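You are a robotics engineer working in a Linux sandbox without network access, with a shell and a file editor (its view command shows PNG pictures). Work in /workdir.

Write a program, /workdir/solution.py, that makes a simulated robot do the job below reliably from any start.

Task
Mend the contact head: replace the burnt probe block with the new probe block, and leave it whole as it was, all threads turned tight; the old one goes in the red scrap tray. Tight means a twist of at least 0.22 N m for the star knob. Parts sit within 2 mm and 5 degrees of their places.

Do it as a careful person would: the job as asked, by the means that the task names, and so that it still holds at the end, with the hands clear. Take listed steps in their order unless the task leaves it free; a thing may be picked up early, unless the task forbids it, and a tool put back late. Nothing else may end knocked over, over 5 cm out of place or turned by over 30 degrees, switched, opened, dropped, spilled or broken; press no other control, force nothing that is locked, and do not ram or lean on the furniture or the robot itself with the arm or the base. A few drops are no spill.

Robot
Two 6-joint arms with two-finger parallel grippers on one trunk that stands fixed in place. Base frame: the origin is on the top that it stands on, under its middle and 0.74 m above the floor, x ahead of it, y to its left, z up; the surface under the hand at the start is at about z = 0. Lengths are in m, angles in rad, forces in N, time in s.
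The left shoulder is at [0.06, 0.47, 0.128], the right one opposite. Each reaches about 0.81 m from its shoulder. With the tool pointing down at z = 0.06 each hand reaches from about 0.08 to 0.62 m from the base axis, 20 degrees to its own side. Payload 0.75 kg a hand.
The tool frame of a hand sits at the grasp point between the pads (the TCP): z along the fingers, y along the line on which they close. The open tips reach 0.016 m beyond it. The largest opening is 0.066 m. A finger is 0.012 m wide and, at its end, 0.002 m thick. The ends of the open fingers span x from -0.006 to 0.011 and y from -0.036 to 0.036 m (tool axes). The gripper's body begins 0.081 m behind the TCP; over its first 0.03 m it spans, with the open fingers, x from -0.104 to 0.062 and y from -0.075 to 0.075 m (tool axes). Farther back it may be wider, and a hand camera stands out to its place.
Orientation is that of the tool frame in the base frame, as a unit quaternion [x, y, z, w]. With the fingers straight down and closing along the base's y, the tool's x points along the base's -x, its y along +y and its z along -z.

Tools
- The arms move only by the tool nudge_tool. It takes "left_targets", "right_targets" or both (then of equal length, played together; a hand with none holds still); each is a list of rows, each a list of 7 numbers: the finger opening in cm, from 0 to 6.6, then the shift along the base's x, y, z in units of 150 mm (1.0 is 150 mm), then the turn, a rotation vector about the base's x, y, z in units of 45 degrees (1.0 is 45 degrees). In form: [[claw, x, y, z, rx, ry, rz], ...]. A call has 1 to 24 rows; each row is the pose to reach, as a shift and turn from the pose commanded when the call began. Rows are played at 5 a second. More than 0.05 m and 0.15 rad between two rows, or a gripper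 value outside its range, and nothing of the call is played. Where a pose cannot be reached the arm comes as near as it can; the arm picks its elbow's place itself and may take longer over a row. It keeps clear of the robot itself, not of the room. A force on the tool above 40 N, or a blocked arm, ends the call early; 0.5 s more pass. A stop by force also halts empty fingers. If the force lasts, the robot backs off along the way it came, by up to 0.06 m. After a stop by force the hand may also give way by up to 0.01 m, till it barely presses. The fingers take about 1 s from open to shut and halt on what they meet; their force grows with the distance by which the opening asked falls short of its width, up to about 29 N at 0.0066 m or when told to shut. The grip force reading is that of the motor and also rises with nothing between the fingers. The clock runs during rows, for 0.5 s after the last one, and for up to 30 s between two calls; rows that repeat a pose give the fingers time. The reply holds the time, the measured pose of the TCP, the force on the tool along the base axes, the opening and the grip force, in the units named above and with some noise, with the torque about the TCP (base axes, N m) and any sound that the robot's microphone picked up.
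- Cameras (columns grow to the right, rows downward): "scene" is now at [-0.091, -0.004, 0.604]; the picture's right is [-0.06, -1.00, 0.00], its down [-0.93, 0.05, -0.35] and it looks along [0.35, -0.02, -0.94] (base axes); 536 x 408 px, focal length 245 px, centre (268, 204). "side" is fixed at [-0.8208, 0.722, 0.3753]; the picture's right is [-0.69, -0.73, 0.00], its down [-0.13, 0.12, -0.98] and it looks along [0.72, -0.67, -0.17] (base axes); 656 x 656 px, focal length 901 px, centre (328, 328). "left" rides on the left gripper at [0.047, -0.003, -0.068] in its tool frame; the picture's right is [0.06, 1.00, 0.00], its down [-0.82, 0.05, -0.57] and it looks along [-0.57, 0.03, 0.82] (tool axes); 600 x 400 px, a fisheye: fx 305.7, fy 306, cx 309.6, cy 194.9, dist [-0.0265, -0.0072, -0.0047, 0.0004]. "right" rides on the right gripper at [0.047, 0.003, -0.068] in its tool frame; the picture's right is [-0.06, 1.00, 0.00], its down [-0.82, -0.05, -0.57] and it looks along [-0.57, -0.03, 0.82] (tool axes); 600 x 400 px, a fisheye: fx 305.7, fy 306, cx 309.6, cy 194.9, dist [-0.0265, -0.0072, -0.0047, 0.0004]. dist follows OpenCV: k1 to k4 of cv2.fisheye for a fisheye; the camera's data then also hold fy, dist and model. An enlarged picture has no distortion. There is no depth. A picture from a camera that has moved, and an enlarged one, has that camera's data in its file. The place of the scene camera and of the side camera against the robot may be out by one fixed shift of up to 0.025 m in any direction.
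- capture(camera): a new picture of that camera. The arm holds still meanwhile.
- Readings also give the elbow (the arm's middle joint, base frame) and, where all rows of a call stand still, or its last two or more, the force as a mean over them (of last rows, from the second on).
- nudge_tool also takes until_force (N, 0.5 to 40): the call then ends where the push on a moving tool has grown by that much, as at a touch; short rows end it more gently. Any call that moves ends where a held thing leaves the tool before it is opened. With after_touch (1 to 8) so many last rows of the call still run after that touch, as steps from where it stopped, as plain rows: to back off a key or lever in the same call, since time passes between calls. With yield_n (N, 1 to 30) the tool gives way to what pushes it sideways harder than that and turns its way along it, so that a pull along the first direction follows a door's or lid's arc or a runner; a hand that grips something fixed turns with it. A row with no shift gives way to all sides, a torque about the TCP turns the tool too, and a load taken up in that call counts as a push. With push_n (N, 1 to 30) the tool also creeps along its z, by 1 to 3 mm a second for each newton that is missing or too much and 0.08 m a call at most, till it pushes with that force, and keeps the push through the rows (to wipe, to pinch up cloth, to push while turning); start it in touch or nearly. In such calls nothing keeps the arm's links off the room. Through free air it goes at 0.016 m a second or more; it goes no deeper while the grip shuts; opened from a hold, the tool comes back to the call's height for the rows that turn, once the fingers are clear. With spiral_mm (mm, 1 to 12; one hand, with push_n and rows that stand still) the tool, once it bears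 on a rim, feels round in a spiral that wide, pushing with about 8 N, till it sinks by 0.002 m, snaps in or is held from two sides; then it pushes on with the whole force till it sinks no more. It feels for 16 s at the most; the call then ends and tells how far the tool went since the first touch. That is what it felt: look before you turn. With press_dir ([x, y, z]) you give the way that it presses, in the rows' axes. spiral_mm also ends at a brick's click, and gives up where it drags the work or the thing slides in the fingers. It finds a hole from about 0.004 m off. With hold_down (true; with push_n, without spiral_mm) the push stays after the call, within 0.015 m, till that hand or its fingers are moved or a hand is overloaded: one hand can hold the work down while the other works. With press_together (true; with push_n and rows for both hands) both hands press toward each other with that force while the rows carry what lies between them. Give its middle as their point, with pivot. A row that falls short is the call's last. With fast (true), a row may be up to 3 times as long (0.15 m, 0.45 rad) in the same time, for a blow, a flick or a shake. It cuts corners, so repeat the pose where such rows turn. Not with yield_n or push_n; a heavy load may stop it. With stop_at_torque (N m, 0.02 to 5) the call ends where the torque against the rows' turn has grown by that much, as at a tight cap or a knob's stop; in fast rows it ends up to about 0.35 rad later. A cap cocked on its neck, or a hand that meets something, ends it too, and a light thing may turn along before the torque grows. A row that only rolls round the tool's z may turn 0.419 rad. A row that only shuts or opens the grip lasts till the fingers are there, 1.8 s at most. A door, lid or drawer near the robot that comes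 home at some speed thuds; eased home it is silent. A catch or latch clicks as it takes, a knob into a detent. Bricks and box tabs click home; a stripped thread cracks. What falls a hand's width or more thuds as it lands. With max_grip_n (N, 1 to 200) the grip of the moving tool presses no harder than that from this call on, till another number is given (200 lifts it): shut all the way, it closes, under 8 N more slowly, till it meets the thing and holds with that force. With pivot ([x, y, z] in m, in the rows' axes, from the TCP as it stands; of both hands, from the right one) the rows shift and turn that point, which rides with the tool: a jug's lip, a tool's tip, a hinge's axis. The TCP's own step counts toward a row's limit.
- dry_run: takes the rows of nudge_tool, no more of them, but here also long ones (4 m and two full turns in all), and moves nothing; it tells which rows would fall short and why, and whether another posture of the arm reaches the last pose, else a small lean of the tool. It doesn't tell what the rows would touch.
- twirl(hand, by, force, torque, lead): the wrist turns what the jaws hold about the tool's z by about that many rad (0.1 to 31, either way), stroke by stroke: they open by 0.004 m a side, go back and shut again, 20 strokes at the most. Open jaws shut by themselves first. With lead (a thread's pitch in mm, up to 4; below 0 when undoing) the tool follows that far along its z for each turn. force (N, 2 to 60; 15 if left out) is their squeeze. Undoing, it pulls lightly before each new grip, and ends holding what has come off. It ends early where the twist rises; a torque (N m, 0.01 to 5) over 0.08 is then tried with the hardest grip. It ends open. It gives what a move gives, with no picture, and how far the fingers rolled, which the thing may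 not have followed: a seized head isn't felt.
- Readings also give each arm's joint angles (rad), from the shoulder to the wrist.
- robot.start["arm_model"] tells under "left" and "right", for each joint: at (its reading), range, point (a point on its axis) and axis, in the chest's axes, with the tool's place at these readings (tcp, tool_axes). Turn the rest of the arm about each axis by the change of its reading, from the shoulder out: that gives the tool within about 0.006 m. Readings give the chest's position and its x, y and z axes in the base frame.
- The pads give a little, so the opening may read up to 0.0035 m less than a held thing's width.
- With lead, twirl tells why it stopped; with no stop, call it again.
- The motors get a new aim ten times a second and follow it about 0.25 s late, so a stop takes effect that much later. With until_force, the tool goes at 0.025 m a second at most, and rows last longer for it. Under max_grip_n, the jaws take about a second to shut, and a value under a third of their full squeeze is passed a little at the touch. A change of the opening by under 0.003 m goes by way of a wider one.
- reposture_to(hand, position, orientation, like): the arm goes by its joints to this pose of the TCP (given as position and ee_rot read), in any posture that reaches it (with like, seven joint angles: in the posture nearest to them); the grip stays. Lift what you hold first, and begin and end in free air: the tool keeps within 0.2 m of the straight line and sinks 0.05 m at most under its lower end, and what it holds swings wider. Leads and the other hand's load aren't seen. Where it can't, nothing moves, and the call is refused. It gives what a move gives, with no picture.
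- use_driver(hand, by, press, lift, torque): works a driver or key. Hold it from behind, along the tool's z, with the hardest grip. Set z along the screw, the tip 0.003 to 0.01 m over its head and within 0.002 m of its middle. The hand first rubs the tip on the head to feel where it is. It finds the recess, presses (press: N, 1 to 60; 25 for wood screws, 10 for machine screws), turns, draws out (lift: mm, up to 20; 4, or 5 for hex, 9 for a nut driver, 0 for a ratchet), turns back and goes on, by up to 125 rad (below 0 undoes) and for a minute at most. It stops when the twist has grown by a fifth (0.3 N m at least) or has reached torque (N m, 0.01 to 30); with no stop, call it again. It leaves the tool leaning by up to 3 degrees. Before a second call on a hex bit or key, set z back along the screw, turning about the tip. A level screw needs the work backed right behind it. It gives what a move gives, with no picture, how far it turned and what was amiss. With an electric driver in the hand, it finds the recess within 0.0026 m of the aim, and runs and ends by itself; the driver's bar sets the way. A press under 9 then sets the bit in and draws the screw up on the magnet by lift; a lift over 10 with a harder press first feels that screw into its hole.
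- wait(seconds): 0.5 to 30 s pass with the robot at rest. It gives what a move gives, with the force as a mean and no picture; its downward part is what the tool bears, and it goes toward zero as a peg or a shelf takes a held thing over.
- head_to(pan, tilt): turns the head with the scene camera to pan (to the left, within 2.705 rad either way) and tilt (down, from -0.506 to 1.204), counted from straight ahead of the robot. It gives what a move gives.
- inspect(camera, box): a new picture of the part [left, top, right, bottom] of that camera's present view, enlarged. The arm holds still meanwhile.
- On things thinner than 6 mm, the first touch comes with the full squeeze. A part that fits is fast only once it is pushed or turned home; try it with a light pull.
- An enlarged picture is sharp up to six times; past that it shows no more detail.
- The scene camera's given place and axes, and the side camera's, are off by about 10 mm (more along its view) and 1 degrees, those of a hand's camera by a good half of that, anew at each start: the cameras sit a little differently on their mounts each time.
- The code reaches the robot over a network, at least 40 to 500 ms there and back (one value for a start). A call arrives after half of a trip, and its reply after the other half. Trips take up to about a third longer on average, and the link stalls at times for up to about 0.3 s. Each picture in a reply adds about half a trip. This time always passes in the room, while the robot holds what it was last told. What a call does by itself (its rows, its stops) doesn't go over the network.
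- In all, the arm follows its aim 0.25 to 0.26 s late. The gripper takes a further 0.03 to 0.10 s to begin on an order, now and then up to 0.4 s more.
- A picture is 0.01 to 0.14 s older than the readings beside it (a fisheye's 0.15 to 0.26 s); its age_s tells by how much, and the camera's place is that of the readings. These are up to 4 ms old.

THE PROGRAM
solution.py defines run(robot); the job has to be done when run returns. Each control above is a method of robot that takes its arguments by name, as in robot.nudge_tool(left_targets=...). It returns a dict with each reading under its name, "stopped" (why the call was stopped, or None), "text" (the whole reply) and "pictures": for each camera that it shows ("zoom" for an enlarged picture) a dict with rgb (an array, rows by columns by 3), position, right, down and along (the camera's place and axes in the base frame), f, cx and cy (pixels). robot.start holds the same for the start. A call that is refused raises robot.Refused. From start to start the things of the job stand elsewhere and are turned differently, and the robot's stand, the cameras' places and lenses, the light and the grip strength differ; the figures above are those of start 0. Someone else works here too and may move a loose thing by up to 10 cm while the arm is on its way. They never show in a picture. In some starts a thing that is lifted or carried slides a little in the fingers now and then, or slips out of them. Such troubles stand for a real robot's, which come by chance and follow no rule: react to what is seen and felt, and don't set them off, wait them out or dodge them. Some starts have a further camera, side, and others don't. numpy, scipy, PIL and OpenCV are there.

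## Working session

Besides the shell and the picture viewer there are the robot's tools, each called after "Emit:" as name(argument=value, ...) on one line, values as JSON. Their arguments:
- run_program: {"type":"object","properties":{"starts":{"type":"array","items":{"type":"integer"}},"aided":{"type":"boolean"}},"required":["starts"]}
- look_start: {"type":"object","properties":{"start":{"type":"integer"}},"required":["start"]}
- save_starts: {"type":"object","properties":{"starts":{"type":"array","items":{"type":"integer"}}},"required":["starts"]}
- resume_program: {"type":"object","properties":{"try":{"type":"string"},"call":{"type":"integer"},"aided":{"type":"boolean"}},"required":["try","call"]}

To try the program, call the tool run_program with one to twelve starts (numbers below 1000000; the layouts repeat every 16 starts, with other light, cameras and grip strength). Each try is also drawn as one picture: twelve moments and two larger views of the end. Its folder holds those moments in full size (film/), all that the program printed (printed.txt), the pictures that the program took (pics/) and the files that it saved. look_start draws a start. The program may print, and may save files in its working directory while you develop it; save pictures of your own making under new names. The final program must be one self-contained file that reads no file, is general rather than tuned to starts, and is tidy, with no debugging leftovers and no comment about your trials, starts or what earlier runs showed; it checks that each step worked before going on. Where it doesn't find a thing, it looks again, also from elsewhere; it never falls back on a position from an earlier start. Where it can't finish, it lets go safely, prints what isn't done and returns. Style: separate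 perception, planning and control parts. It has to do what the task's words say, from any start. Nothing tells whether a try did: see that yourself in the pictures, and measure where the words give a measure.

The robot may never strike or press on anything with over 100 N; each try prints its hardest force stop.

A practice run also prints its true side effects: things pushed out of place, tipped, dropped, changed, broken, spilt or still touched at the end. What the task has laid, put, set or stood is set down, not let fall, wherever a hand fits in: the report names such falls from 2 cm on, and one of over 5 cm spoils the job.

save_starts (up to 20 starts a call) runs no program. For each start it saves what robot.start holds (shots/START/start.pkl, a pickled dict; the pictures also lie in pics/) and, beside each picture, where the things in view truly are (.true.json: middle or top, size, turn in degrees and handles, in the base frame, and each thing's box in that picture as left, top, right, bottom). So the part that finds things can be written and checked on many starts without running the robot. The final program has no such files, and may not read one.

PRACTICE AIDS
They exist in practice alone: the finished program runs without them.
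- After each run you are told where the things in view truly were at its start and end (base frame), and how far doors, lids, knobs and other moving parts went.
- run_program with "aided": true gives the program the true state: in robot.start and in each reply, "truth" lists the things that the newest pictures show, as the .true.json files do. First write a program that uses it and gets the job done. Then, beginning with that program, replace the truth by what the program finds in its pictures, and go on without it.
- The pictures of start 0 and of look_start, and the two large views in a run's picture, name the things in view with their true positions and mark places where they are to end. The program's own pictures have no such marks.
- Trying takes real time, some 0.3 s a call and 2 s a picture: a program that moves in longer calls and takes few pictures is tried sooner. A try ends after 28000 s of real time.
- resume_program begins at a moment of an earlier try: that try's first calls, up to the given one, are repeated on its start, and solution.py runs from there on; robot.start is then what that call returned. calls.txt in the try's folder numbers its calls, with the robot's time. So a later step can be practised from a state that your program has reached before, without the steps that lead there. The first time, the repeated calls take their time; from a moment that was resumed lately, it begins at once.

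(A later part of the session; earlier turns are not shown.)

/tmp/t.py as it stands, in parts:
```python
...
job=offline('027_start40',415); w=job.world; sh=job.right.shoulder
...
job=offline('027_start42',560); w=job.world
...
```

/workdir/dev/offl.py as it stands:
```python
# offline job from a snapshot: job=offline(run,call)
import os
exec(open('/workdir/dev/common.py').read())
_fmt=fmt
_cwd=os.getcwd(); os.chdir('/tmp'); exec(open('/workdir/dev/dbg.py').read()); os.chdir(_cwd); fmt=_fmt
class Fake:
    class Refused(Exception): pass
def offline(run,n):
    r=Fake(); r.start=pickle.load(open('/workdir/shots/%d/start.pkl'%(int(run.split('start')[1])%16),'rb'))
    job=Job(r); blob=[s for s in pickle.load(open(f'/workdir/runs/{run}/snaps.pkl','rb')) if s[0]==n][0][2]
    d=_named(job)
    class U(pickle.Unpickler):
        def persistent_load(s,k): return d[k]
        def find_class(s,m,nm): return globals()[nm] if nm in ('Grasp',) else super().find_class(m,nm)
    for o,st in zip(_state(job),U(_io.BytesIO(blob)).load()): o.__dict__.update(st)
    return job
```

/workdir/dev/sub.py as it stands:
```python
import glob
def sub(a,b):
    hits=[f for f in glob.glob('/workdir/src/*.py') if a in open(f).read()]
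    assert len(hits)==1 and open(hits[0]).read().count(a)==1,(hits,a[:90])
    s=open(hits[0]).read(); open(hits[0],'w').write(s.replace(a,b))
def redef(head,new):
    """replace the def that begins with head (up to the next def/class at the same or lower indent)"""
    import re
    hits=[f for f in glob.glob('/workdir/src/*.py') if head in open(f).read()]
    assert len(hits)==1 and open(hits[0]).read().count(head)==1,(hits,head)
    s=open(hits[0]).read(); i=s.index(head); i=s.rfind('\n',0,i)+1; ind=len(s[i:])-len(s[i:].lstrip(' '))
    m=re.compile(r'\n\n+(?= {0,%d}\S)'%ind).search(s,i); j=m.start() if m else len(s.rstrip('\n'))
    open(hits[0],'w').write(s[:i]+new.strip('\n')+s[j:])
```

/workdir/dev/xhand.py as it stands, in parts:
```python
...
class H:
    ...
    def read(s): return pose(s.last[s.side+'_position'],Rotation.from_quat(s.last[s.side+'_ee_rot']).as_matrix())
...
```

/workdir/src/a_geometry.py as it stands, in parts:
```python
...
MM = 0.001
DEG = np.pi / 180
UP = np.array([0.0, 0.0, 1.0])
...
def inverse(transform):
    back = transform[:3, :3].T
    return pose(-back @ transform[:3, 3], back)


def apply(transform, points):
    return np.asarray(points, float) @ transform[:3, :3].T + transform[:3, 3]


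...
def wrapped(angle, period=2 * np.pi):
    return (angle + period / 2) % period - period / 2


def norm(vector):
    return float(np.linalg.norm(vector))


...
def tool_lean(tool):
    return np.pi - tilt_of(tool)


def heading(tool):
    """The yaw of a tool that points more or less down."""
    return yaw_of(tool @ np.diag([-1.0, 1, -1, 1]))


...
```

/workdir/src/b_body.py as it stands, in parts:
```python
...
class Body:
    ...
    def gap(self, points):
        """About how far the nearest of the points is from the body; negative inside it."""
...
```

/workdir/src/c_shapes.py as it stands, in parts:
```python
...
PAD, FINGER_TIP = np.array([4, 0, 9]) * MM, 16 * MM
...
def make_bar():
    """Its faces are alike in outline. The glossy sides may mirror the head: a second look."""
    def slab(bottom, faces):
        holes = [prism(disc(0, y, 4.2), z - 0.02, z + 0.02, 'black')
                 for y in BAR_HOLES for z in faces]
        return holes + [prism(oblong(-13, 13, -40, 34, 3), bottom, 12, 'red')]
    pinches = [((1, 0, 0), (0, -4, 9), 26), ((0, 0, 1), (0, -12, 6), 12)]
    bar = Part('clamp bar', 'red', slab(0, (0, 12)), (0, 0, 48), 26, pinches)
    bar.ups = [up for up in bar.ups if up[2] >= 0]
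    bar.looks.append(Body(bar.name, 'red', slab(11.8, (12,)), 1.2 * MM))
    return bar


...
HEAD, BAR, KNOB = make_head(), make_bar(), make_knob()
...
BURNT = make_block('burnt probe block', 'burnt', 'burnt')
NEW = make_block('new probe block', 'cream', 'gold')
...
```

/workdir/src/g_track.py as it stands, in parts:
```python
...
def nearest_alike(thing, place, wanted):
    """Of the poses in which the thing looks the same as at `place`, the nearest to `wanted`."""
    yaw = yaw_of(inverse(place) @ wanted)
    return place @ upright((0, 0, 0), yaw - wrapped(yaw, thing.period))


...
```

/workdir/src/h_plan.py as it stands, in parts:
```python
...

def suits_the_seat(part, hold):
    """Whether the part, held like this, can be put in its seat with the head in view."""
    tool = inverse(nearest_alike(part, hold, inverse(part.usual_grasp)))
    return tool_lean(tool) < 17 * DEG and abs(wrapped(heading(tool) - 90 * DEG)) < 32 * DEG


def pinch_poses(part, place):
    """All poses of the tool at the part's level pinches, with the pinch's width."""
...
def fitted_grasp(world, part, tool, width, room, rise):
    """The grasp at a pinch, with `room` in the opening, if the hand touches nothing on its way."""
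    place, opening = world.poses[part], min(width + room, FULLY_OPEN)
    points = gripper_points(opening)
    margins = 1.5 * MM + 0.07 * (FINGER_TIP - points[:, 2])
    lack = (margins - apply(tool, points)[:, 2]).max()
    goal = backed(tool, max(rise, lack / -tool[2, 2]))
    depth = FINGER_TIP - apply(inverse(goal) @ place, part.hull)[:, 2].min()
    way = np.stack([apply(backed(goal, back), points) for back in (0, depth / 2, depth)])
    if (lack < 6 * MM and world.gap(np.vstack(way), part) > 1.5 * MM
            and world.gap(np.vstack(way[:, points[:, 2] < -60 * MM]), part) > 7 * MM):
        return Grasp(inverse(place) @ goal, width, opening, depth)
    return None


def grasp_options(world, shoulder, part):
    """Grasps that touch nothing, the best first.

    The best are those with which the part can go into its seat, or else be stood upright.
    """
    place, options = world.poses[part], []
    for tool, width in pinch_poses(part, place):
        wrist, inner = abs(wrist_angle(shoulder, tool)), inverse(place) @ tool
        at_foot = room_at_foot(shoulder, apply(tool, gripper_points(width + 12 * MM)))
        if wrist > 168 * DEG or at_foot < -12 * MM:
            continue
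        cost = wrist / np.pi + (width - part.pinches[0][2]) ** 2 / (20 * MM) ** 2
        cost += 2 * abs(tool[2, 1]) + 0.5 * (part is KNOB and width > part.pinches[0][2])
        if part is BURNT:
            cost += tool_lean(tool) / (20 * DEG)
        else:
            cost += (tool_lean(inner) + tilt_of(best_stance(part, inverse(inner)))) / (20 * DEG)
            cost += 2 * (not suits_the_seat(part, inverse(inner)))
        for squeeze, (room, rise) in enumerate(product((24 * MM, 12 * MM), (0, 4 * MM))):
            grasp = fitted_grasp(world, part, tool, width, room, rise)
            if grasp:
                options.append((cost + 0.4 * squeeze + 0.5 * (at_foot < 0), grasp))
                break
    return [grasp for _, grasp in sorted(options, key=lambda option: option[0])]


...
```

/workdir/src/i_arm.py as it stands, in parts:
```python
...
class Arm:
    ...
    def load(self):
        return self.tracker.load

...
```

```bash
cd /workdir; python3 - <<'EOF'
exec(open('/workdir/dev/sub.py').read())
sub('''    pinches = [((1, 0, 0), (0, -4, 9), 26), ((0, 0, 1), (0, -12, 6), 12)]
''','''    pinches = [((1, 0, 0), (0, y, z), 26) for y, z in ((-4, 9), (-4, 3), (-28, 6), (22, 6))]
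    pinches += [((0, 0, 1), (0, y, 6), 12) for y in (-12, 16)]
''')
redef('def suits_the_seat','''
def suits_the_seat(part, hold):
    """Whether the part, held like this, can be put in its seat with the head in view."""
    tool = inverse(nearest_alike(part, hold, inverse(part.usual_grasp)))
    return (tool_lean(tool) < 17 * DEG and abs(wrapped(heading(tool) - 90 * DEG)) < 32 * DEG
            and norm(apply(tool, PAD) - part.pinches[0][1]) < 15 * MM)
''')
sub('''    if (lack < 6 * MM and world.gap(np.vstack(way), part) > 1.5 * MM
''','''    grips = part.gap(apply(inverse(place) @ goal, [PAD + 2 * MM * UP])) < 0.5 * MM
    if (grips and lack < 6 * MM and world.gap(np.vstack(way), part) > 1.5 * MM
''')
sub('''        for squeeze, (room, rise) in enumerate(product((24 * MM, 12 * MM), (0, 4 * MM))):
            grasp = fitted_grasp(world, part, tool, width, room, rise)
            if grasp:
                options.append((cost + 0.4 * squeeze + 0.5 * (at_foot < 0), grasp))
                break
''','''        cost += 0.5 * (at_foot < 0) + norm(apply(inner, PAD) - part.pinches[0][1]) / (30 * MM)
        for squeeze, (room, rise) in enumerate(product((24, 12, 7), (0, 4, 9))):
            grasp = fitted_grasp(world, part, tool, width, room * MM, rise * MM)
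            if grasp:
                options.append((cost + 0.3 * squeeze, grasp))
                break
''')
EOF
sed -i 's/^print(\[ (int(tool_lean.*$/t=time.time(); print([ (int(tool_lean(w.poses[BAR]@g.tool)\/DEG),int(heading(w.poses[BAR]@g.tool)\/DEG),g.opening,(apply(g.tool,PAD)*1e3).round().tolist()) for g in grasp_options(w,sh,BAR)][:5],time.time()-t)/' /tmp/t.py; python3 /tmp/t.py | head -6; cat > /tmp/t2.py <<'EOF'
exec(open('/workdir/dev/offl.py').read())
import glob,time
for run in sorted(glob.glob('/workdir/runs/01[78]_*')):
    run=run.split('/')[-1]
    try: S=pickle.load(open(f'/workdir/runs/{run}/snaps.pkl','rb'))
    except Exception as e: continue
    out=[]; seen=set()
    for n,step,_ in S:
        if step in (1,2,3,4,5,6) and step not in seen:
            seen.add(step); job=offline(run,n); w=job.world; w.traces={}
            part={1:KNOB,2:BAR,3:BURNT,4:NEW,5:BAR,6:KNOB}[step]
            if part not in w.poses: continue
            g=grasp_options(w,(job.left if part is BURNT else job.right).shoulder,part)
            out.append('%d:%d/%d/%d,%d'%(len(g),tool_lean(w.poses[part]@g[0].tool)/DEG+.5,g[0].opening*1e3,*(apply(g[0].tool,PAD)[1:]*1e3).round()))
    print(run,*out)
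EOF
python3 /tmp/t2.py
```

```text
[(12, 164, 0.038000000000000006, [-0.0, 23.0, 9.0]), (12, -15, 0.038000000000000006, [-0.0, 23.0, 10.0]), (23, -15, 0.038000000000000006, [-0.0, 24.0, 10.0]), (23, 164, 0.038000000000000006, [-0.0, 24.0, 10.0]), (36, -15, 0.038000000000000006, [-0.0, 25.0, 10.0])] 0.9332890510559082
[(24, 128, 0.036000000000000004, [0.0, 16.0, 6.0]), (12, 128, 0.036000000000000004, [0.0, 16.0, 6.0]), (0, 128, 0.036000000000000004, [0.0, 16.0, 6.0]), (12, 128, 0.036000000000000004, [0.0, 16.0, 6.0]), (24, 129, 0.036000000000000004, [0.0, 16.0, 6.0])] 0.42925238609313965
tilt 179.99999914622634 lean 36.00000000000002 -> tilt 89.99999999999999 lean 54.00000000000002 [ 268.7 -235.4   40. ] [  41.77 -100.84 -100.84] 43 0.6s
tilt 89.99999999999999 lean 36.0 -> tilt 15.999999999999972 lean 38.0 [ 207.7 -303.    11. ] [ 15.17  -6.28 -44.7 ] 63 0.9s
tilt 15.999999999999972 lean 12.000000000000016 -> tilt 0.0 lean 4.000000000000031 [ 264.5 -228.2    0. ] [0. 0. 0.] 27 0.5s
[[311.0, 31.0], [71.0, -119.0]]
017_start1 73:0/55/0,17 28:0/50/-4,9 12:0/64/1,20 8:12/66/0,10 36:0/50/-4,9 74:0/55/0,17
017_start11 73:0/55/0,17 28:0/50/-4,9 12:0/64/1,20 22:0/64/1,20
017_start2 83:0/55/0,17 56:0/50/-4,9 20:0/64/1,20 24:0/64/1,20 35:0/50/-4,9 70:0/55/0,17
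017_start3 70:0/55/0,17 28:0/50/-4,9 12:0/64/1,20 23:0/64/1,20 20:0/50/-4,9 68:0/55/0,17
017_start4 82:0/55/0,17 56:0/50/-4,9 20:0/64/1,20 20:0/64/1,24 17:0/50/-4,9 63:0/55/0,17
017_start5 82:0/55/0,17 56:0/50/-4,9 20:0/64/1,20 25:0/64/1,20 15:0/50/-4,9 71:0/55/0,17
018_start0 83:0/55/0,17 56:0/50/-4,9 20:0/64/1,20 24:0/64/1,20 36:0/50/-4,9 67:0/55/0,17
018_start10 82:0/55/0,17 56:0/50/-4,9 14:0/64/1,20 27:0/64/1,20 36:0/50/-4,9 73:0/55/0,17
018_start11 73:0/55/0,17 28:0/50/-4,9 12:0/64/1,20 22:0/64/1,20 35:0/50/-4,9 72:0/55/0,17
018_start12 83:0/55/0,17 56:0/50/-4,9 20:0/64/1,20 26:0/64/1,20 31:0/50/-4,9 58:0/55/0,17
018_start13 68:0/55/0,17 28:0/50/-4,9 12:0/64/1,20 23:0/64/1,20 20:0/50/-4,9 66:0/55/0,17
018_start14 81:0/55/0,17 56:0/50/-4,9 20:0/64/1,20 25:0/64/1,20 36:0/50/-4,9 69:0/55/0,17
018_start15 70:0/55/0,17 28:0/50/-4,9 12:0/64/1,20 27:0/64/1,20 15:0/50/-4,9 72:0/55/0,17
018_start27 73:0/55/0,17 28:0/50/-4,9 12:0/64/1,20 21:0/64/1,20 35:0/50/-4,9 72:0/55/0,17
018_start6 83:0/55/0,17 56:0/50/-4,9 20:0/64/1,20 17:0/64/1,20 16:0/50/-4,9 62:0/55/0,17
018_start7 84:0/55/0,17 56:0/50/-4,9 20:0/64/1,20 26:0/64/1,20 16:0/50/-4,9 73:0/55/0,17
018_start8 83:0/55/0,17 56:0/50/-4,9 20:0/64/1,20 22:0/64/1,20 16:0/50/-4,9 55:0/55/0,17
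018_start9 83:0/55/0,17 56:0/50/-4,9 20:0/64/1,20 19:0/64/1,20 18:0/50/-4,9 73:0/55/0,17
```

```bash
cd /workdir; ls; ls src dev runs; wc -l src/*.py; cat dev/mk.sh; cat dev/drop.py; cat dev/dbg.py | head -120
```

```text
dev
fits.pkl
mont.py
old
pics
runs
shots
solution.py
src
start0
dev:
ba0.py
common.py
crop.py
dbg.py
dimfit.py
dims1.py
dims2.py
dims3.py
dims4.py
dims5.py
dims6.py
drop.py
e1.py
e2.py
e3.py
e4.py
e5.py
e6.py
e7.py
e8.py
e9.py
f1.py
f2.py
f3.py
fing1.py
fr1.py
he1.py
kin.py
lg.sh
m0.py
mk.sh
offl.py
ov.py
p1.py
pv.py
res.py
shapes2.py
shapes_param.py
sub.py
t1.py
x1.py
xhand.py
xlib.py

runs:
002_start1
003_start0
004_start0
005_start0
005_start13
005_start4
006_start0
006_start5
007_start0
008_start0
009_start0
010_start0
011_start0
012_start0
013_start0
014_start0
014_start2
015_start0
016_start0
016_start1
016_start2
016_start3
016_start4
016_start5
017_start1
017_start11
017_start2
017_start3
017_start4
017_start5
018_start0
018_start10
018_start11
018_start12
018_start13
018_start14
018_start15
018_start27
018_start6
018_start7
018_start8
018_start9
019_start16
019_start17
019_start18
019_start19
019_start20
019_start21
019_start22
019_start23
019_start24
019_start25
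019_start26
019_start28
020_start4
021_start17
022_start4
024_start44
025_start44
026_start32
026_start33
026_start34
026_start35
026_start36
026_start37
027_start33
027_start38
027_start39
027_start40
027_start41
027_start42
027_start43
027_start44
027_start45
027_start46

src:
a_geometry.py
b_body.py
c_shapes.py
d_fit.py
e_search.py
f_find.py
g_track.py
h_plan.py
i_arm.py
j_hand.py
k_job.py
  130 src/a_geometry.py
  112 src/b_body.py
  166 src/c_shapes.py
  177 src/d_fit.py
   90 src/e_search.py
  131 src/f_find.py
  270 src/g_track.py
  210 src/h_plan.py
  178 src/i_arm.py
  335 src/j_hand.py
  170 src/k_job.py
 1969 total
#!/bin/sh
cat "$@" > /workdir/solution.py

# ---- dev only: lets parts fall on the way, to practise the recovery
DROP=dict(rng=None,seen=set(),armed=False,P=0.6)
_travel2=Hand.travel
def travel(self,goal):
    if DROP['rng'] is None: DROP['rng']=np.random.default_rng(int(abs(self.link.robot.start['left_position'][0])*1e5)+SEED)
    key=(self.load and self.load.name,DBG['step'])
    if self.load and key not in DROP['seen']:
        DROP['seen'].add(key); DROP['armed']=DROP['rng'].random()<DROP['P']
    try: return _travel2(self,goal)
    finally: DROP['armed']=False
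Hand.travel=travel
_follow2=Arm.follow
def follow(self,poses,**o):
    if DROP['armed'] and self.load and norm((poses[-1]-self.tool)[:2,3])>0.04:
        DROP['armed']=False; poses=poses[:18]; k=int(DROP['rng'].integers(0,len(poses))); poses=poses[:k+3]; poses=poses+[poses[-1]]*(k+9-len(poses))
        origin=self.tracker.read; rows=self.rows(origin,[self.tracker.reading_for(p) for p in poses[:24]])
        for r in rows[k:k+3]: r[0]=min(self.held_width*100+1.2,6.6)
        log('#%d DROP'%DBG['n'],self.load.name,'at',fmt(rel(poses[k]@self.tracker.hold)))
        reply=self.link.call('nudge_tool',**{f'{self.side}_targets':rows}); self.refresh(); self.aim=self.tracker.read[:3,:3]
        return reply['stopped']
    return _follow2(self,poses,**o)
Arm.follow=follow
SEED=0

# ---- dev only
import pickle, io as _io, time as _time
np.set_printoptions(precision=4,suppress=True,linewidth=200)
LOGF=open('log.txt','w')
def log(*a): print(*a,file=LOGF,flush=True)
def fmt(T): return '%s %s'%((T[:3,3]*1e3).round(1),np.degrees(turn_vector(T)).round(1))
FLIP=np.diag([-1.,1,-1,1])
DBG=dict(truth=[],fits=[],n=0,world=None,step=0)
def thing(n):
    for t in DBG['truth']:
        if t['name']==n: return t
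def rel(T):
    w=DBG['world']; return inverse(w.poses[HEAD])@T if w and HEAD in w.poses else T
def true_pose(part):
    t=thing(part.name) if part is not TRAY else thing('red scrap tray')
    return t and '%s y%d t%d'%((np.array(t['centre'])*1e3).round(),wrapped((t['yaw']+90)*DEG)/DEG,t['tilt'])
_call=Link.call
def call(self,control,**a):
    DBG['n']+=1; r=_call(self,control,**a)
    if 'truth' in r: DBG['truth']=r['truth']
    if r.get('stopped'): log('   #%d STOP'%DBG['n'],control,r['stopped'])
    ex=[x for x in r['text'].split('\n') if x and not x.startswith(('left','right','chest','head','time','stopped'))]
    if ex and control in('nudge_tool','twirl','wait'): log('   #%d TEXT'%DBG['n'],ex)
    if control=='dry_run': DBG['dry']=r['text'][:150].replace('\n',' ')
    return r
Link.call=call
def show(arm,tag=''):
    t=arm.tracker; s='#%d %s %s F%s w%.1f g%.0f'%(DBG['n'],tag,fmt(rel(arm.tool)@FLIP),arm.reading('ft_force'),t.opening*1e3,arm.reading('grasp_force'))
    if t.load: s+=' | load '+fmt(inverse(t.load.seat)@rel(arm.tool@t.hold))+' true '+str(true_pose(t.load))
    elif DBG.get('part'): s+=' true '+str(true_pose(DBG['part']))
    log(s)
NAMES={HEAD:'head',TRAY:'tray',BAR:'bar',KNOB:'knob',NEW:'new',BURNT:'burnt',LEAFLET:'leaflet'}
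def _others(others): return [(NAMES.get(b) or [k for k in FINGERS if FINGERS[k] is b][0],T) for b,T in others if b in NAMES or b in FINGERS.values()]
def _keep(**k):
    DBG['fits'].append(dict(n=DBG['n'],**k))
    with open('fits.pkl','ab') as f: pickle.dump(DBG['fits'][-1],f)
_locate=locate
def locate(picture,th,guess,doubt,others=()):
    f=_locate(picture,th,guess,doubt,others); DBG['fit']=f
    _keep(thing=NAMES.get(th),guess=guess,doubt=doubt,placed=f.placed,share=f.share,count=f.count,others=_others(others)); return f
_sight=Tracker.sight
def sight(self,picture,thing,*a):
    T=self.tool; r=_sight(self,picture,thing,*a); f=DBG['fit']
    log('   #%d sight'%DBG['n'],NAMES[thing],r,'%.2f %d'%(f.share,f.count),'tool',fmt(pose(self.tool[:3,3]-T[:3,3],self.tool[:3,:3]@T[:3,:3].T)),'' if thing is HEAD else 'at '+fmt(rel(self.world.poses[thing]))+' true '+str(true_pose(thing)))
    return r
Tracker.sight=sight
_sl=Tracker.sight_load
def sight_load(self,picture):
    T=self.hold; r=_sl(self,picture); f=DBG['fit']
    log('   #%d load'%DBG['n'],r,'%.2f %d'%(f.share,f.count),'change',fmt(inverse(T)@self.hold)); return r
Tracker.sight_load=sight_load
_cal=Tracker.calibrate
def calibrate(self,picture):
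    _cal(self,picture); r=self.mount is not None; log('   calib',r,r and fmt(inverse(inverse(picture.pose)@self.read)@inverse(self.mount))); return r
Tracker.calibrate=calibrate
def _found(f,th,camera,others,**k):
    P=camera@f.placed; log('   #%d recognise'%DBG['n'],th.name,'%.2f %d'%(f.share,f.count),'mid',(apply(P,th.middle)*1e3).round(),'y%d t%d'%(yaw_of(P)/DEG,tilt_of(P)/DEG),'true',true_pose(th))
    _keep(thing=NAMES.get(th),placed=f.placed,camera=camera,share=f.share,count=f.count,others=_others(others),**k); return f
_fl,_fh,_ff=find_loose,find_head,find_leaflet
def find_loose(picture,camera,th,spot,others):
    f=_fl(picture,camera,th,spot,others); log('   #%d match %.2f'%(DBG['n'],f.count and colour_match(picture,th,f.placed,others)),convinces(picture,th,f,others))
    return _found(f,th,camera,others,spot=spot,truth=thing(th.name),jpg=cv2.imencode('.png',picture.rgb)[1].tobytes(),pic=dict(f=picture.focal,c=picture.centre,pose=picture.pose),stand=[T for b,T in others if b.name=='robot'])
def find_head(picture,spot): return _found(_fh(picture,spot),HEAD,picture.pose,(),spot=spot)
def find_leaflet(picture): return _found(_ff(picture),LEAFLET,picture.pose,())
def wrap(cls,name,after=True):
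    f=getattr(cls,name)
    def g(self,*a,**k):
        arm=self if isinstance(self,Arm) else getattr(self,'hand',None)
        DBG['world']=self.world; link=(arm or self).link
        if arm and arm.load: DBG['part']=arm.load
        for x in a:
            if isinstance(x,Part): DBG['part']=x
        if not after: log('#%d >> %s'%(DBG['n'],name),*[x.name for x in a if isinstance(x,Body)],'t=%d real=%d'%(link.readings['time'],_time.time()-T0))
        r=f(self,*a,**k)
        if after: show(arm,name+('' if r is None else '=%.3g'%r if np.isscalar(r) else ''))
        return r
    setattr(cls,name,g)
T0=_time.time()
for n in 'get_ready take_off scrap_burnt_block put_on check_head search clear_away'.split(): wrap(Job,n,False)
for n in 'pick insert stand_aside set_down put_in_tray release get_bearings search_for'.split(): wrap(Hand,n,False)
for n in 'undo tighten'.split(): wrap(KnobTurner,n,False)
for n in 'stroke tighten'.split(): wrap(KnobTurner,n)
wrap(Hand,'travel')
for n in 'shut_on draw_up advance withdraw'.split(): wrap(Arm,n)
_cf=Arm.can_pass
def can_pass(self,stops):
    r=_cf(self,stops)
    if not r: log('   #%d cannot reach'%DBG['n'],fmt(stops[-1]@FLIP),DBG['dry'][:90])
    return r
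Arm.can_pass=can_pass
_ti=Trouble.__init__
def _tinit(self,text): log('#%d TROUBLE %s'%(DBG['n'],text)); _ti(self,text)
Trouble.__init__=_tinit

def _named(job):
    d={v:k for k,v in NAMES.items()}; d.update(stand=job.world.stand,world=job.world,link=job.link,left=job.left,right=job.right,ltr=job.left.tracker,rtr=job.right.tracker); return d
def _state(job): return (job.surveyor,job.world,job.left,job.right,job.left.tracker,job.right.tracker)
def snapshot(job):
    ids={id(v):k for k,v in _named(job).items()}
    class P(pickle.Pickler):
        def persistent_id(s,o): return ids.get(id(o))
    b=_io.BytesIO(); P(b).dump([o.__dict__ for o in _state(job)]); return b.getvalue()
def restore(job,blob):
    d=_named(job)
    class U(pickle.Unpickler):
        def persistent_load(s,k): return d[k]
    for o,st in zip(_state(job),U(_io.BytesIO(blob)).load()): o.__dict__.update(st)
    job.left.refresh(); job.right.refresh(); DBG['world']=job.world
SNAPS=[]
def snap(job):
    SNAPS.append((DBG['n'],DBG['step'],snapshot(job))); pickle.dump(SNAPS,open('snaps.pkl','wb')); log('#%d SNAP step %d'%(DBG['n'],DBG['step']))
_steps=Job.steps
def steps(self):
    def mk(i,f):
        def g(): DBG['step']=i; snap(self); f()
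        return g
    return [(n,mk(i,f)) for i,(n,f) in enumerate(_steps(self))][DBG['step']:]
Job.steps=steps
```

```bash
cd /workdir; cat src/a_geometry.py src/b_body.py src/c_shapes.py
```

```text
"""Mend the contact head: exchange its burnt probe block for the new one.

The parts are found by fitting their known shapes to camera pictures. Every grasp and
every insertion is steered by what the hand's own camera sees of the fingers, the held
part and the goal, because the arm's readings are only good to some millimetres.

Sections: geometry, shapes, perception, planning, control, the job. Lengths are in metres
and angles in radians unless said otherwise.
"""
from collections import namedtuple
from itertools import islice, product

import cv2
import numpy as np
from scipy.spatial import ConvexHull
from scipy.spatial.transform import Rotation

MM = 0.001
DEG = np.pi / 180
UP = np.array([0.0, 0.0, 1.0])


# ======================================================================================
# Geometry
# ======================================================================================

def pose(position=(0, 0, 0), rotation=None):
    """A rigid transform as a 4 x 4 matrix."""
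    result = np.eye(4)
    result[:3, 3] = position
    if rotation is not None:
        result[:3, :3] = rotation
    return result


def turn(vector):
    return Rotation.from_rotvec(np.asarray(vector, float)).as_matrix()


def turn_vector(rotation):
    return Rotation.from_matrix(rotation[:3, :3]).as_rotvec()


def upright(position, yaw=0.0):
    return pose(position, turn([0, 0, yaw]))


def inverse(transform):
    back = transform[:3, :3].T
    return pose(-back @ transform[:3, 3], back)


def apply(transform, points):
    return np.asarray(points, float) @ transform[:3, :3].T + transform[:3, 3]


def stepped(transform, step):
    """The transform shifted and turned by a 6-vector in its own axes."""
    return transform @ pose(step[:3], turn(step[3:]))


def step_between(first, second):
    """The 6-vector, in the axes of `first`, that leads to `second`."""
    change = inverse(first) @ second
    return np.r_[change[:3, 3], turn_vector(change)]


def yaw_of(transform):
    return np.arctan2(transform[1, 0] - transform[0, 1], transform[0, 0] + transform[1, 1])


def tilt_of(transform):
    return np.arccos(np.clip(transform[2, 2], -1, 1))


def wrapped(angle, period=2 * np.pi):
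    return (angle + period / 2) % period - period / 2


def norm(vector):
    return float(np.linalg.norm(vector))


def turned_about(transform, point, vector):
    """The transform turned about one of its own points, by a vector in its own axes."""
    return transform @ pose(point, turn(vector)) @ pose(-np.asarray(point))


def step_change(frame):
    """The matrix that takes a small step to the same step in the axes of `frame`."""
    back = frame[:3, :3].T
    return np.block([[back, back @ np.cross(frame[:3, 3], np.eye(3))], [np.zeros((3, 3)), back]])


def raised(transform, height):
    return pose((0, 0, height)) @ transform


def backed(tool, distance):
    """The tool drawn back along its fingers."""
    return tool @ pose((0, 0, -distance))


def turn_onto(first, second):
    """The shortest rotation vector that turns one unit vector onto another."""
    axis = np.cross(first, second)
    angle = np.arctan2(norm(axis), np.dot(first, second))
    return angle * (axis / norm(axis) if norm(axis) > 1e-9 else np.array([0.0, 1, 0]))


def grid(axes, reaches, step):
    """Points on a lattice along the given axes (columns), out to `reaches` along each."""
    counts = [int(reach / step + 1e-9) for reach in reaches]
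    steps = np.meshgrid(*(np.arange(-count, count + 1) * step for count in counts))
    return np.stack([s.ravel() for s in steps], axis=1) @ axes[:3, :len(reaches)].T


def tool_lean(tool):
    return np.pi - tilt_of(tool)


def heading(tool):
    """The yaw of a tool that points more or less down."""
    return yaw_of(tool @ np.diag([-1.0, 1, -1, 1]))


def tool_down(position, yaw=0.0):
    """The tool with its fingers straight down; at yaw 0 they close along y."""
    return pose(position, turn([0, 0, yaw]) @ np.diag([-1.0, 1, -1]))


# ======================================================================================
# Shapes
# ======================================================================================

COLOURS = {
    'bench': (95, 135, 135), 'metal': (195, 193, 193), 'black': (42, 42, 42),
    'red': (150, 40, 38), 'burnt': (75, 52, 36), 'cream': (210, 195, 155),
    'gold': (140, 110, 45), 'green': (70, 190, 155), 'yellow': (205, 170, 80),
    'paper': (235, 230, 215), 'hidden': (42, 42, 42),
}
STUFFS = list(COLOURS)
BENCH, HIDDEN = STUFFS.index('bench'), STUFFS.index('hidden')


class Solid:
    """A convex piece of a body, or a convex hollow cut out of it."""

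    def __init__(self, corners, stuff, hollow=False, tracked=True):
        self.corners = np.asarray(corners, float)
        self.stuff, self.hollow, self.tracked = STUFFS.index(stuff), hollow, tracked
        hull = ConvexHull(self.corners)
        _, first, face = np.unique(hull.equations.round(6) + 0.0, axis=0,
                                   return_index=True, return_inverse=True)
        self.planes = hull.equations[first]
        face = face.ravel()
        edges = {}
        for index, (corner_ids, neighbours) in enumerate(zip(hull.simplices, hull.neighbors)):
            for k, other in enumerate(neighbours):
                if hull.equations[index, :3] @ hull.equations[other, :3] < 0.9999:
                    edges[tuple(sorted(np.delete(corner_ids, k)))] = (face[index], face[other])
        self.edges = sorted(edges.items())

    def samples(self, spacing):
        """Rows of point, direction and the normals of both faces along all edges."""
        rows = []
        for (a, b), (left, right) in self.edges:
            span = self.corners[b] - self.corners[a]
            count = max(1, round(norm(span) / spacing))
            for k in range(count):
                rows.append(np.r_[self.corners[a] + span * (k + 0.5) / count, span / norm(span),
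                                  self.planes[left, :3], self.planes[right, :3]])
        return rows

    def span(self, eye, rays):
        """The inverse depths at which rays (columns) enter and leave."""
        height = self.planes[:, :3] @ eye + self.planes[:, 3] + 1e-12
        nearness = np.float32(self.planes[:, :3] / -height[:, None]) @ rays
        return nearness[height > 0].min(0, initial=np.inf), nearness[height < 0].max(0, initial=0)


class Body:
    """A rigid thing made of solids, with points along its edges for fitting.

    `stuff` is its main colour, `period` the turn about z after which it looks the same,
    `looks` lists the bodies that it may appear as from above and `ups` those of its own
    directions that may point up when it lies about.
    """

    def __init__(self, name, stuff, solids, spacing=1.5 * MM):
        self.name, self.stuff = name, STUFFS.index(stuff)
        self.period, self.looks, self.ups = 2 * np.pi, [self], [UP]
        self.solids = [s for s in solids if not s.hollow]
        self.hollows = [s for s in solids if s.hollow]
        self.corners = np.vstack([s.corners for s in self.solids])
        self.size = np.ptp(self.corners, axis=0)
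        self.middle = self.corners.min(0) + self.size / 2
        self.radius = np.linalg.norm(self.corners - self.middle, axis=1).max()
        self.stuffs = np.array([s.stuff for s in self.solids])
        self.planes = np.vstack([s.planes for s in self.solids]).astype(np.float32)
        self.starts = np.cumsum([0] + [len(s.planes) for s in self.solids[:-1]])
        rows = np.array([row for s in solids if s.tracked for row in s.samples(spacing)])
        self.points, self.directions, self.left, self.right = np.split(rows.reshape(-1, 12), 4, 1)

    def cast(self, eye, rays):
        """Inverse depth and stuff of what the rays hit first; a miss has inverse depth 0."""
        rays = np.ascontiguousarray(rays.T, np.float32)
        enter, leave = np.stack([solid.span(eye, rays) for solid in self.solids], axis=1)
        for hollow in self.hollows:
            start, end = hollow.span(eye, rays)
            enter = np.where((enter < start) & (enter > end), end, enter)
        nearness = np.where((enter > leave) & np.isfinite(enter), enter, 0)
        return nearness.max(0), self.stuffs[nearness.argmax(0)]

    def gap(self, points):
        """About how far the nearest of the points is from the body; negative inside it."""
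        points = np.asarray(points)
        beyond = np.maximum(np.abs(points - self.middle) - self.size / 2, 0)
        outside = np.linalg.norm(beyond, axis=1)
        if outside.min() > 0.06:
            return float(outside.min())
        heights = self.planes[:, :3] @ points.T + self.planes[:, 3:]
        gaps = np.maximum.reduceat(heights, self.starts).min(0)
        return float(np.where(outside > 0, np.maximum(gaps, outside), gaps).min())


def prism(outline, bottom, top, stuff, **options):
    """An outline, raised from bottom to top; all in millimetres."""
    return Solid([(x * MM, y * MM, z * MM) for z in (bottom, top) for x, y in outline],
                 stuff, **options)


def oblong(x0, x1, y0, y1, bevel=0.0):
    if not bevel:
        return [(x0, y0), (x1, y0), (x1, y1), (x0, y1)]
    return [(x0 + bevel, y0), (x1 - bevel, y0), (x1, y0 + bevel), (x1, y1 - bevel),
            (x1 - bevel, y1), (x0 + bevel, y1), (x0, y1 - bevel), (x0, y0 + bevel)]


def disc(x, y, radius, sides=16):
    angles = np.arange(sides) * 2 * np.pi / sides
    return list(zip(x + radius * np.cos(angles), y + radius * np.sin(angles)))


class Part(Body):
    """A loose part. Its origin lies in its underside and the fingers close along its x.

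    `seat` is its place in the head's frame and `entry` how far above that it first meets
    the head. `pinches` lists the ways to hold it, the usual one first: the direction in
    which the fingers close, the point between the pads and the width. All in millimetres.
    """

    def __init__(self, name, stuff, solids, seat, entry, pinches, spacing=1.2 * MM):
        super().__init__(name, stuff, solids, spacing)
        self.seat, self.entry = pose(np.array(seat) * MM), entry * MM
        self.ups = [np.array(up) / norm(up) for up in product((1, 0, -1), repeat=3) if any(up)]
        self.hull = self.corners[ConvexHull(self.corners).vertices]
        self.surface = np.vstack([self.hull, self.points[::8]])
        self.pinches = [(np.array(axis, float), np.array(point) * MM, width * MM)
                        for axis, point, width in pinches]
        self.usual_grasp = tool_down(self.pinches[0][1], 90 * DEG) @ pose(-PAD)


CONTACTS = [(x, y) for x in (-7, 9) for y in (-5, 7, 19)]
BAR_HOLES, BAR_TURNED_OVER = (0, -29), pose((0, 0, 12 * MM), np.diag([-1.0, 1, -1]))
PITCH, THREAD_LENGTH = 1.25 * MM, 7.5 * MM
PAD, FINGER_TIP = np.array([4, 0, 9]) * MM, 16 * MM
TRAY_FLOOR = 4 * MM


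def make_head():
    """The origin lies on the bench under the stud, and y points to the probe block.

    The sides of the base plate mirror the bench.
    """
    sensor = [(x, y, z) for y in (37.6, 66.8) for x, z in oblong(-46.85, -35.7, 22.3, 29.7, 0.85)]
    pocket = [(-21, 21), (21, 21), (21, 83), (-13, 83), (-21, 75)]
    plate = oblong(-51.78, 51.78, -70.8, 118.66, 7.9)
    solids = [prism(disc(x, 52 + y, 3.37), 34.3, 34.35, 'yellow') for x, y in CONTACTS]
    solids += [prism(disc(x, y, 5.86), 12.1, 14.64, 'black')
               for x in (-39, 39) for y in (-58.1, 106)]
    solids += [prism(plate, 12, 12.28, 'metal'), prism(plate, 0, 12, 'bench', tracked=False),
               prism(oblong(-31, 31, -46, 93.8, 4), 12.28, 42.1, 'metal'),
               prism(pocket, 34.33, 43, 'metal', hollow=True, tracked=False),
               prism(oblong(-15, 15, -39, -19), 42, 48, 'metal', tracked=False),
               Solid(np.array(sensor) * MM, 'green')]
    solids += [prism(outline, bottom, top, 'hidden', tracked=False) for outline, bottom, top in (
        (disc(0, 0, 4.3, 8), 42, 74), (disc(0, -29, 3.8, 8), 48, 57),
        (oblong(-48, -31, 40, 65), 12, 22), (oblong(-45, -37, 28, 37), 21, 30),
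        (oblong(30, 48, 31, 76), 13, 35), (oblong(44, 84, 42, 62), 0, 31))]
    return Body('contact head', 'metal', solids)


def make_block(name, stuff, pins):
    def outline(y0):
        return [(-19.4, y0), (19.4, y0), (20, y0 + 0.6), (20, 29.4), (19.4, 30),
                (-12.1, 30), (-20, 22.1), (-20, y0 + 0.6)]
    solids = [prism(outline(-29.8), 0, 13.8, stuff), prism(outline(-15.9), 13.8, 24.9, stuff)]
    solids += [prism(disc(x, y, radius, 8), bottom, top, pins) for x, y in CONTACTS
               for radius, bottom, top in ((2.4, 24.9, 28.6), (1.9, 28.6, 33.2))]
    pinches = [((1, 0, 0), (0, 1, 20), 40), ((0, 1, 0), (0, 0, 9.5), 60)]
    return Part(name, stuff, solids, (0, 52, 34), 8, pinches)


def make_bar():
    """Its faces are alike in outline. The glossy sides may mirror the head: a second look."""
    def slab(bottom, faces):
        holes = [prism(disc(0, y, 4.2), z - 0.02, z + 0.02, 'black')
                 for y in BAR_HOLES for z in faces]
        return holes + [prism(oblong(-13, 13, -40, 34, 3), bottom, 12, 'red')]
    pinches = [((1, 0, 0), (0, y, z), 26) for y, z in ((-4, 9), (-4, 3), (-28, 6), (22, 6))]
    pinches += [((0, 0, 1), (0, y, 6), 12) for y in (-12, 16)]
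    bar = Part('clamp bar', 'red', slab(0, (0, 12)), (0, 0, 48), 26, pinches)
    bar.ups = [up for up in bar.ups if up[2] >= 0]
    bar.looks.append(Body(bar.name, 'red', slab(11.8, (12,)), 1.2 * MM))
    return bar


def make_knob():
    """The glossy sides mirror the bench when it is near, so the knob has a second look."""
    angles = np.arange(37) * 2 * np.pi / 36
    radii = 16.37 - 1.65 * np.cos(6 * angles)
    rim = np.c_[radii * np.cos(angles), radii * np.sin(angles)]

    def star(bottom):
        wedges = [prism([(0, 0), rim[k], rim[k + 1]], bottom, 24.7, 'black') for k in range(36)]
        for wedge in wedges:
            on_rim = wedge.corners[:, :2].any(1)
            wedge.edges = [(ends, faces) for ends, faces in wedge.edges if on_rim[list(ends)].all()]
        return wedges
    hub = prism(disc(0, 0, 9), 0, 9.75, 'gold')
    pinches = [((np.cos(k * 30 * DEG), np.sin(k * 30 * DEG), 0), (0, 0, 17), 31 + 2 * (k % 2))
               for k in range(6)]
    knob = Part('star knob', 'black', star(9.75) + [hub], (0, 0, 60), 14, pinches, 1.5 * MM)
    knob.period = 60 * DEG
    knob.ups = [up for up in knob.ups if up[:2].min() == 0]
    knob.looks.append(Body(knob.name, 'black', star(24.5)))
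    return knob


def make_tray():
    solids = [prism(oblong(-65, 65, -75, 75, 4), 0, 35, 'red'),
              prism(oblong(-61, 61, -71, 71, 3), TRAY_FLOOR / MM, 36, 'red', hollow=True,
                    tracked=False)]
    tray = Body('scrap tray', 'red', solids, 3 * MM)
    tray.period = np.pi
    return tray


def make_leaflet():
    """A board that leans back toward its x; the origin is the middle of its lower edge."""
    board = [(x + depth, y, z) for x, z in ((0, 0), (135, 265)) for y in (-210, 210)
             for depth in (0, 2)]
    prop = [(x, y, z) for x, z in ((2, 0), (193, 0), (120, 230)) for y in (-140, 140)]
    return Body('leaflet', 'paper', [Solid(np.array(board) * MM, 'paper'),
                                     Solid(np.array(prop) * MM, 'hidden', tracked=False)], 8 * MM)


def make_stand(shoulders):
    """The robot's own fixed parts on the bench: the camera's mast and the arms' feet."""
    pole = [(x + lean, y, z) for lean, z in ((0, 100), (-150, 500)) for x, y in disc(0, 0, 24, 8)]
    solids = [Solid(np.array(pole) * MM, 'hidden', tracked=False)]
    columns = [(0, 0, 53, 78), (0, 0, 36, 115)]
    columns += [(x / MM, y / MM, *size) for x, y, _ in shoulders for size in ((105, 14), (70, 80))]
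    solids += [prism(disc(x, y, radius, 12), 0, top, 'hidden', tracked=False)
               for x, y, radius, top in columns]
    solids += [prism(oblong(x - 200, x, y - 64, y + 64), 0, 60, 'hidden', tracked=False)
               for x, y, _ in np.array(shoulders) / MM]
    return Body('robot', 'hidden', solids)


def make_finger(side):
    """A finger in the tool's frame, its pad in the plane y = 0."""
    tip = [(x, side * y, 16) for x in (-1.0, 8.9) for y in (-0.2, 1.4)]
    waist = [(x, side * y, -14) for x in (-11.7, 14.7) for y in (2.85, 15.3)]
    root = [(x, side * y, -60) for x in (-28, 27) for y in (5, 40)]
    return Body('finger', 'black', [Solid(np.array(tip + waist) * MM, 'black'),
                                    Solid(np.array(waist + root) * MM, 'hidden', tracked=False)],
                0.8 * MM)


HEAD, BAR, KNOB = make_head(), make_bar(), make_knob()
TRAY, LEAFLET = make_tray(), make_leaflet()
BURNT = make_block('burnt probe block', 'burnt', 'burnt')
NEW = make_block('new probe block', 'cream', 'gold')
FINGERS = {side: make_finger(side) for side in (-1, 1)}


def alone(body):
    return [(body, np.eye(4))]


def fingers_at(opening):
    return [(body, pose((0, side * opening / 2, 0))) for side, body in FINGERS.items()]


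def gripper_points(opening):
    """Points on the fingers, the gripper's body and its camera, in the tool's frame."""
    slices = ((16, -1, 9, 2), (6, -5, 11, 7), (-4, -8, 13, 11), (-14, -12, 15, 16),
              (-35, -18, 20, 20), (-60, -20, 20, 22))
    points = [(x, side * (opening / MM / 2 + y), z) for z, x0, x1, outer in slices
              for x in (x0, x1) for y in (0, outer) for side in (-1, 1)]
    points += [(x, y, z) for x in np.linspace(-30, 30, 3) for y in np.linspace(-75, 75, 7)
               for z in (-81, -111, -160)]
    points += [(x, y, z) for x in (-30, 30) for y in (-30, 30) for z in (-195, -230)]
    points += [(x, y, z) for x in (-104, -80, -55, 62) for y in (-35, 0, 35) for z in (-81, -130)]
    points += [(x, y, -62) for x in (35, 62) for y in (-20, 20)]
    return np.array(points) * MM
```

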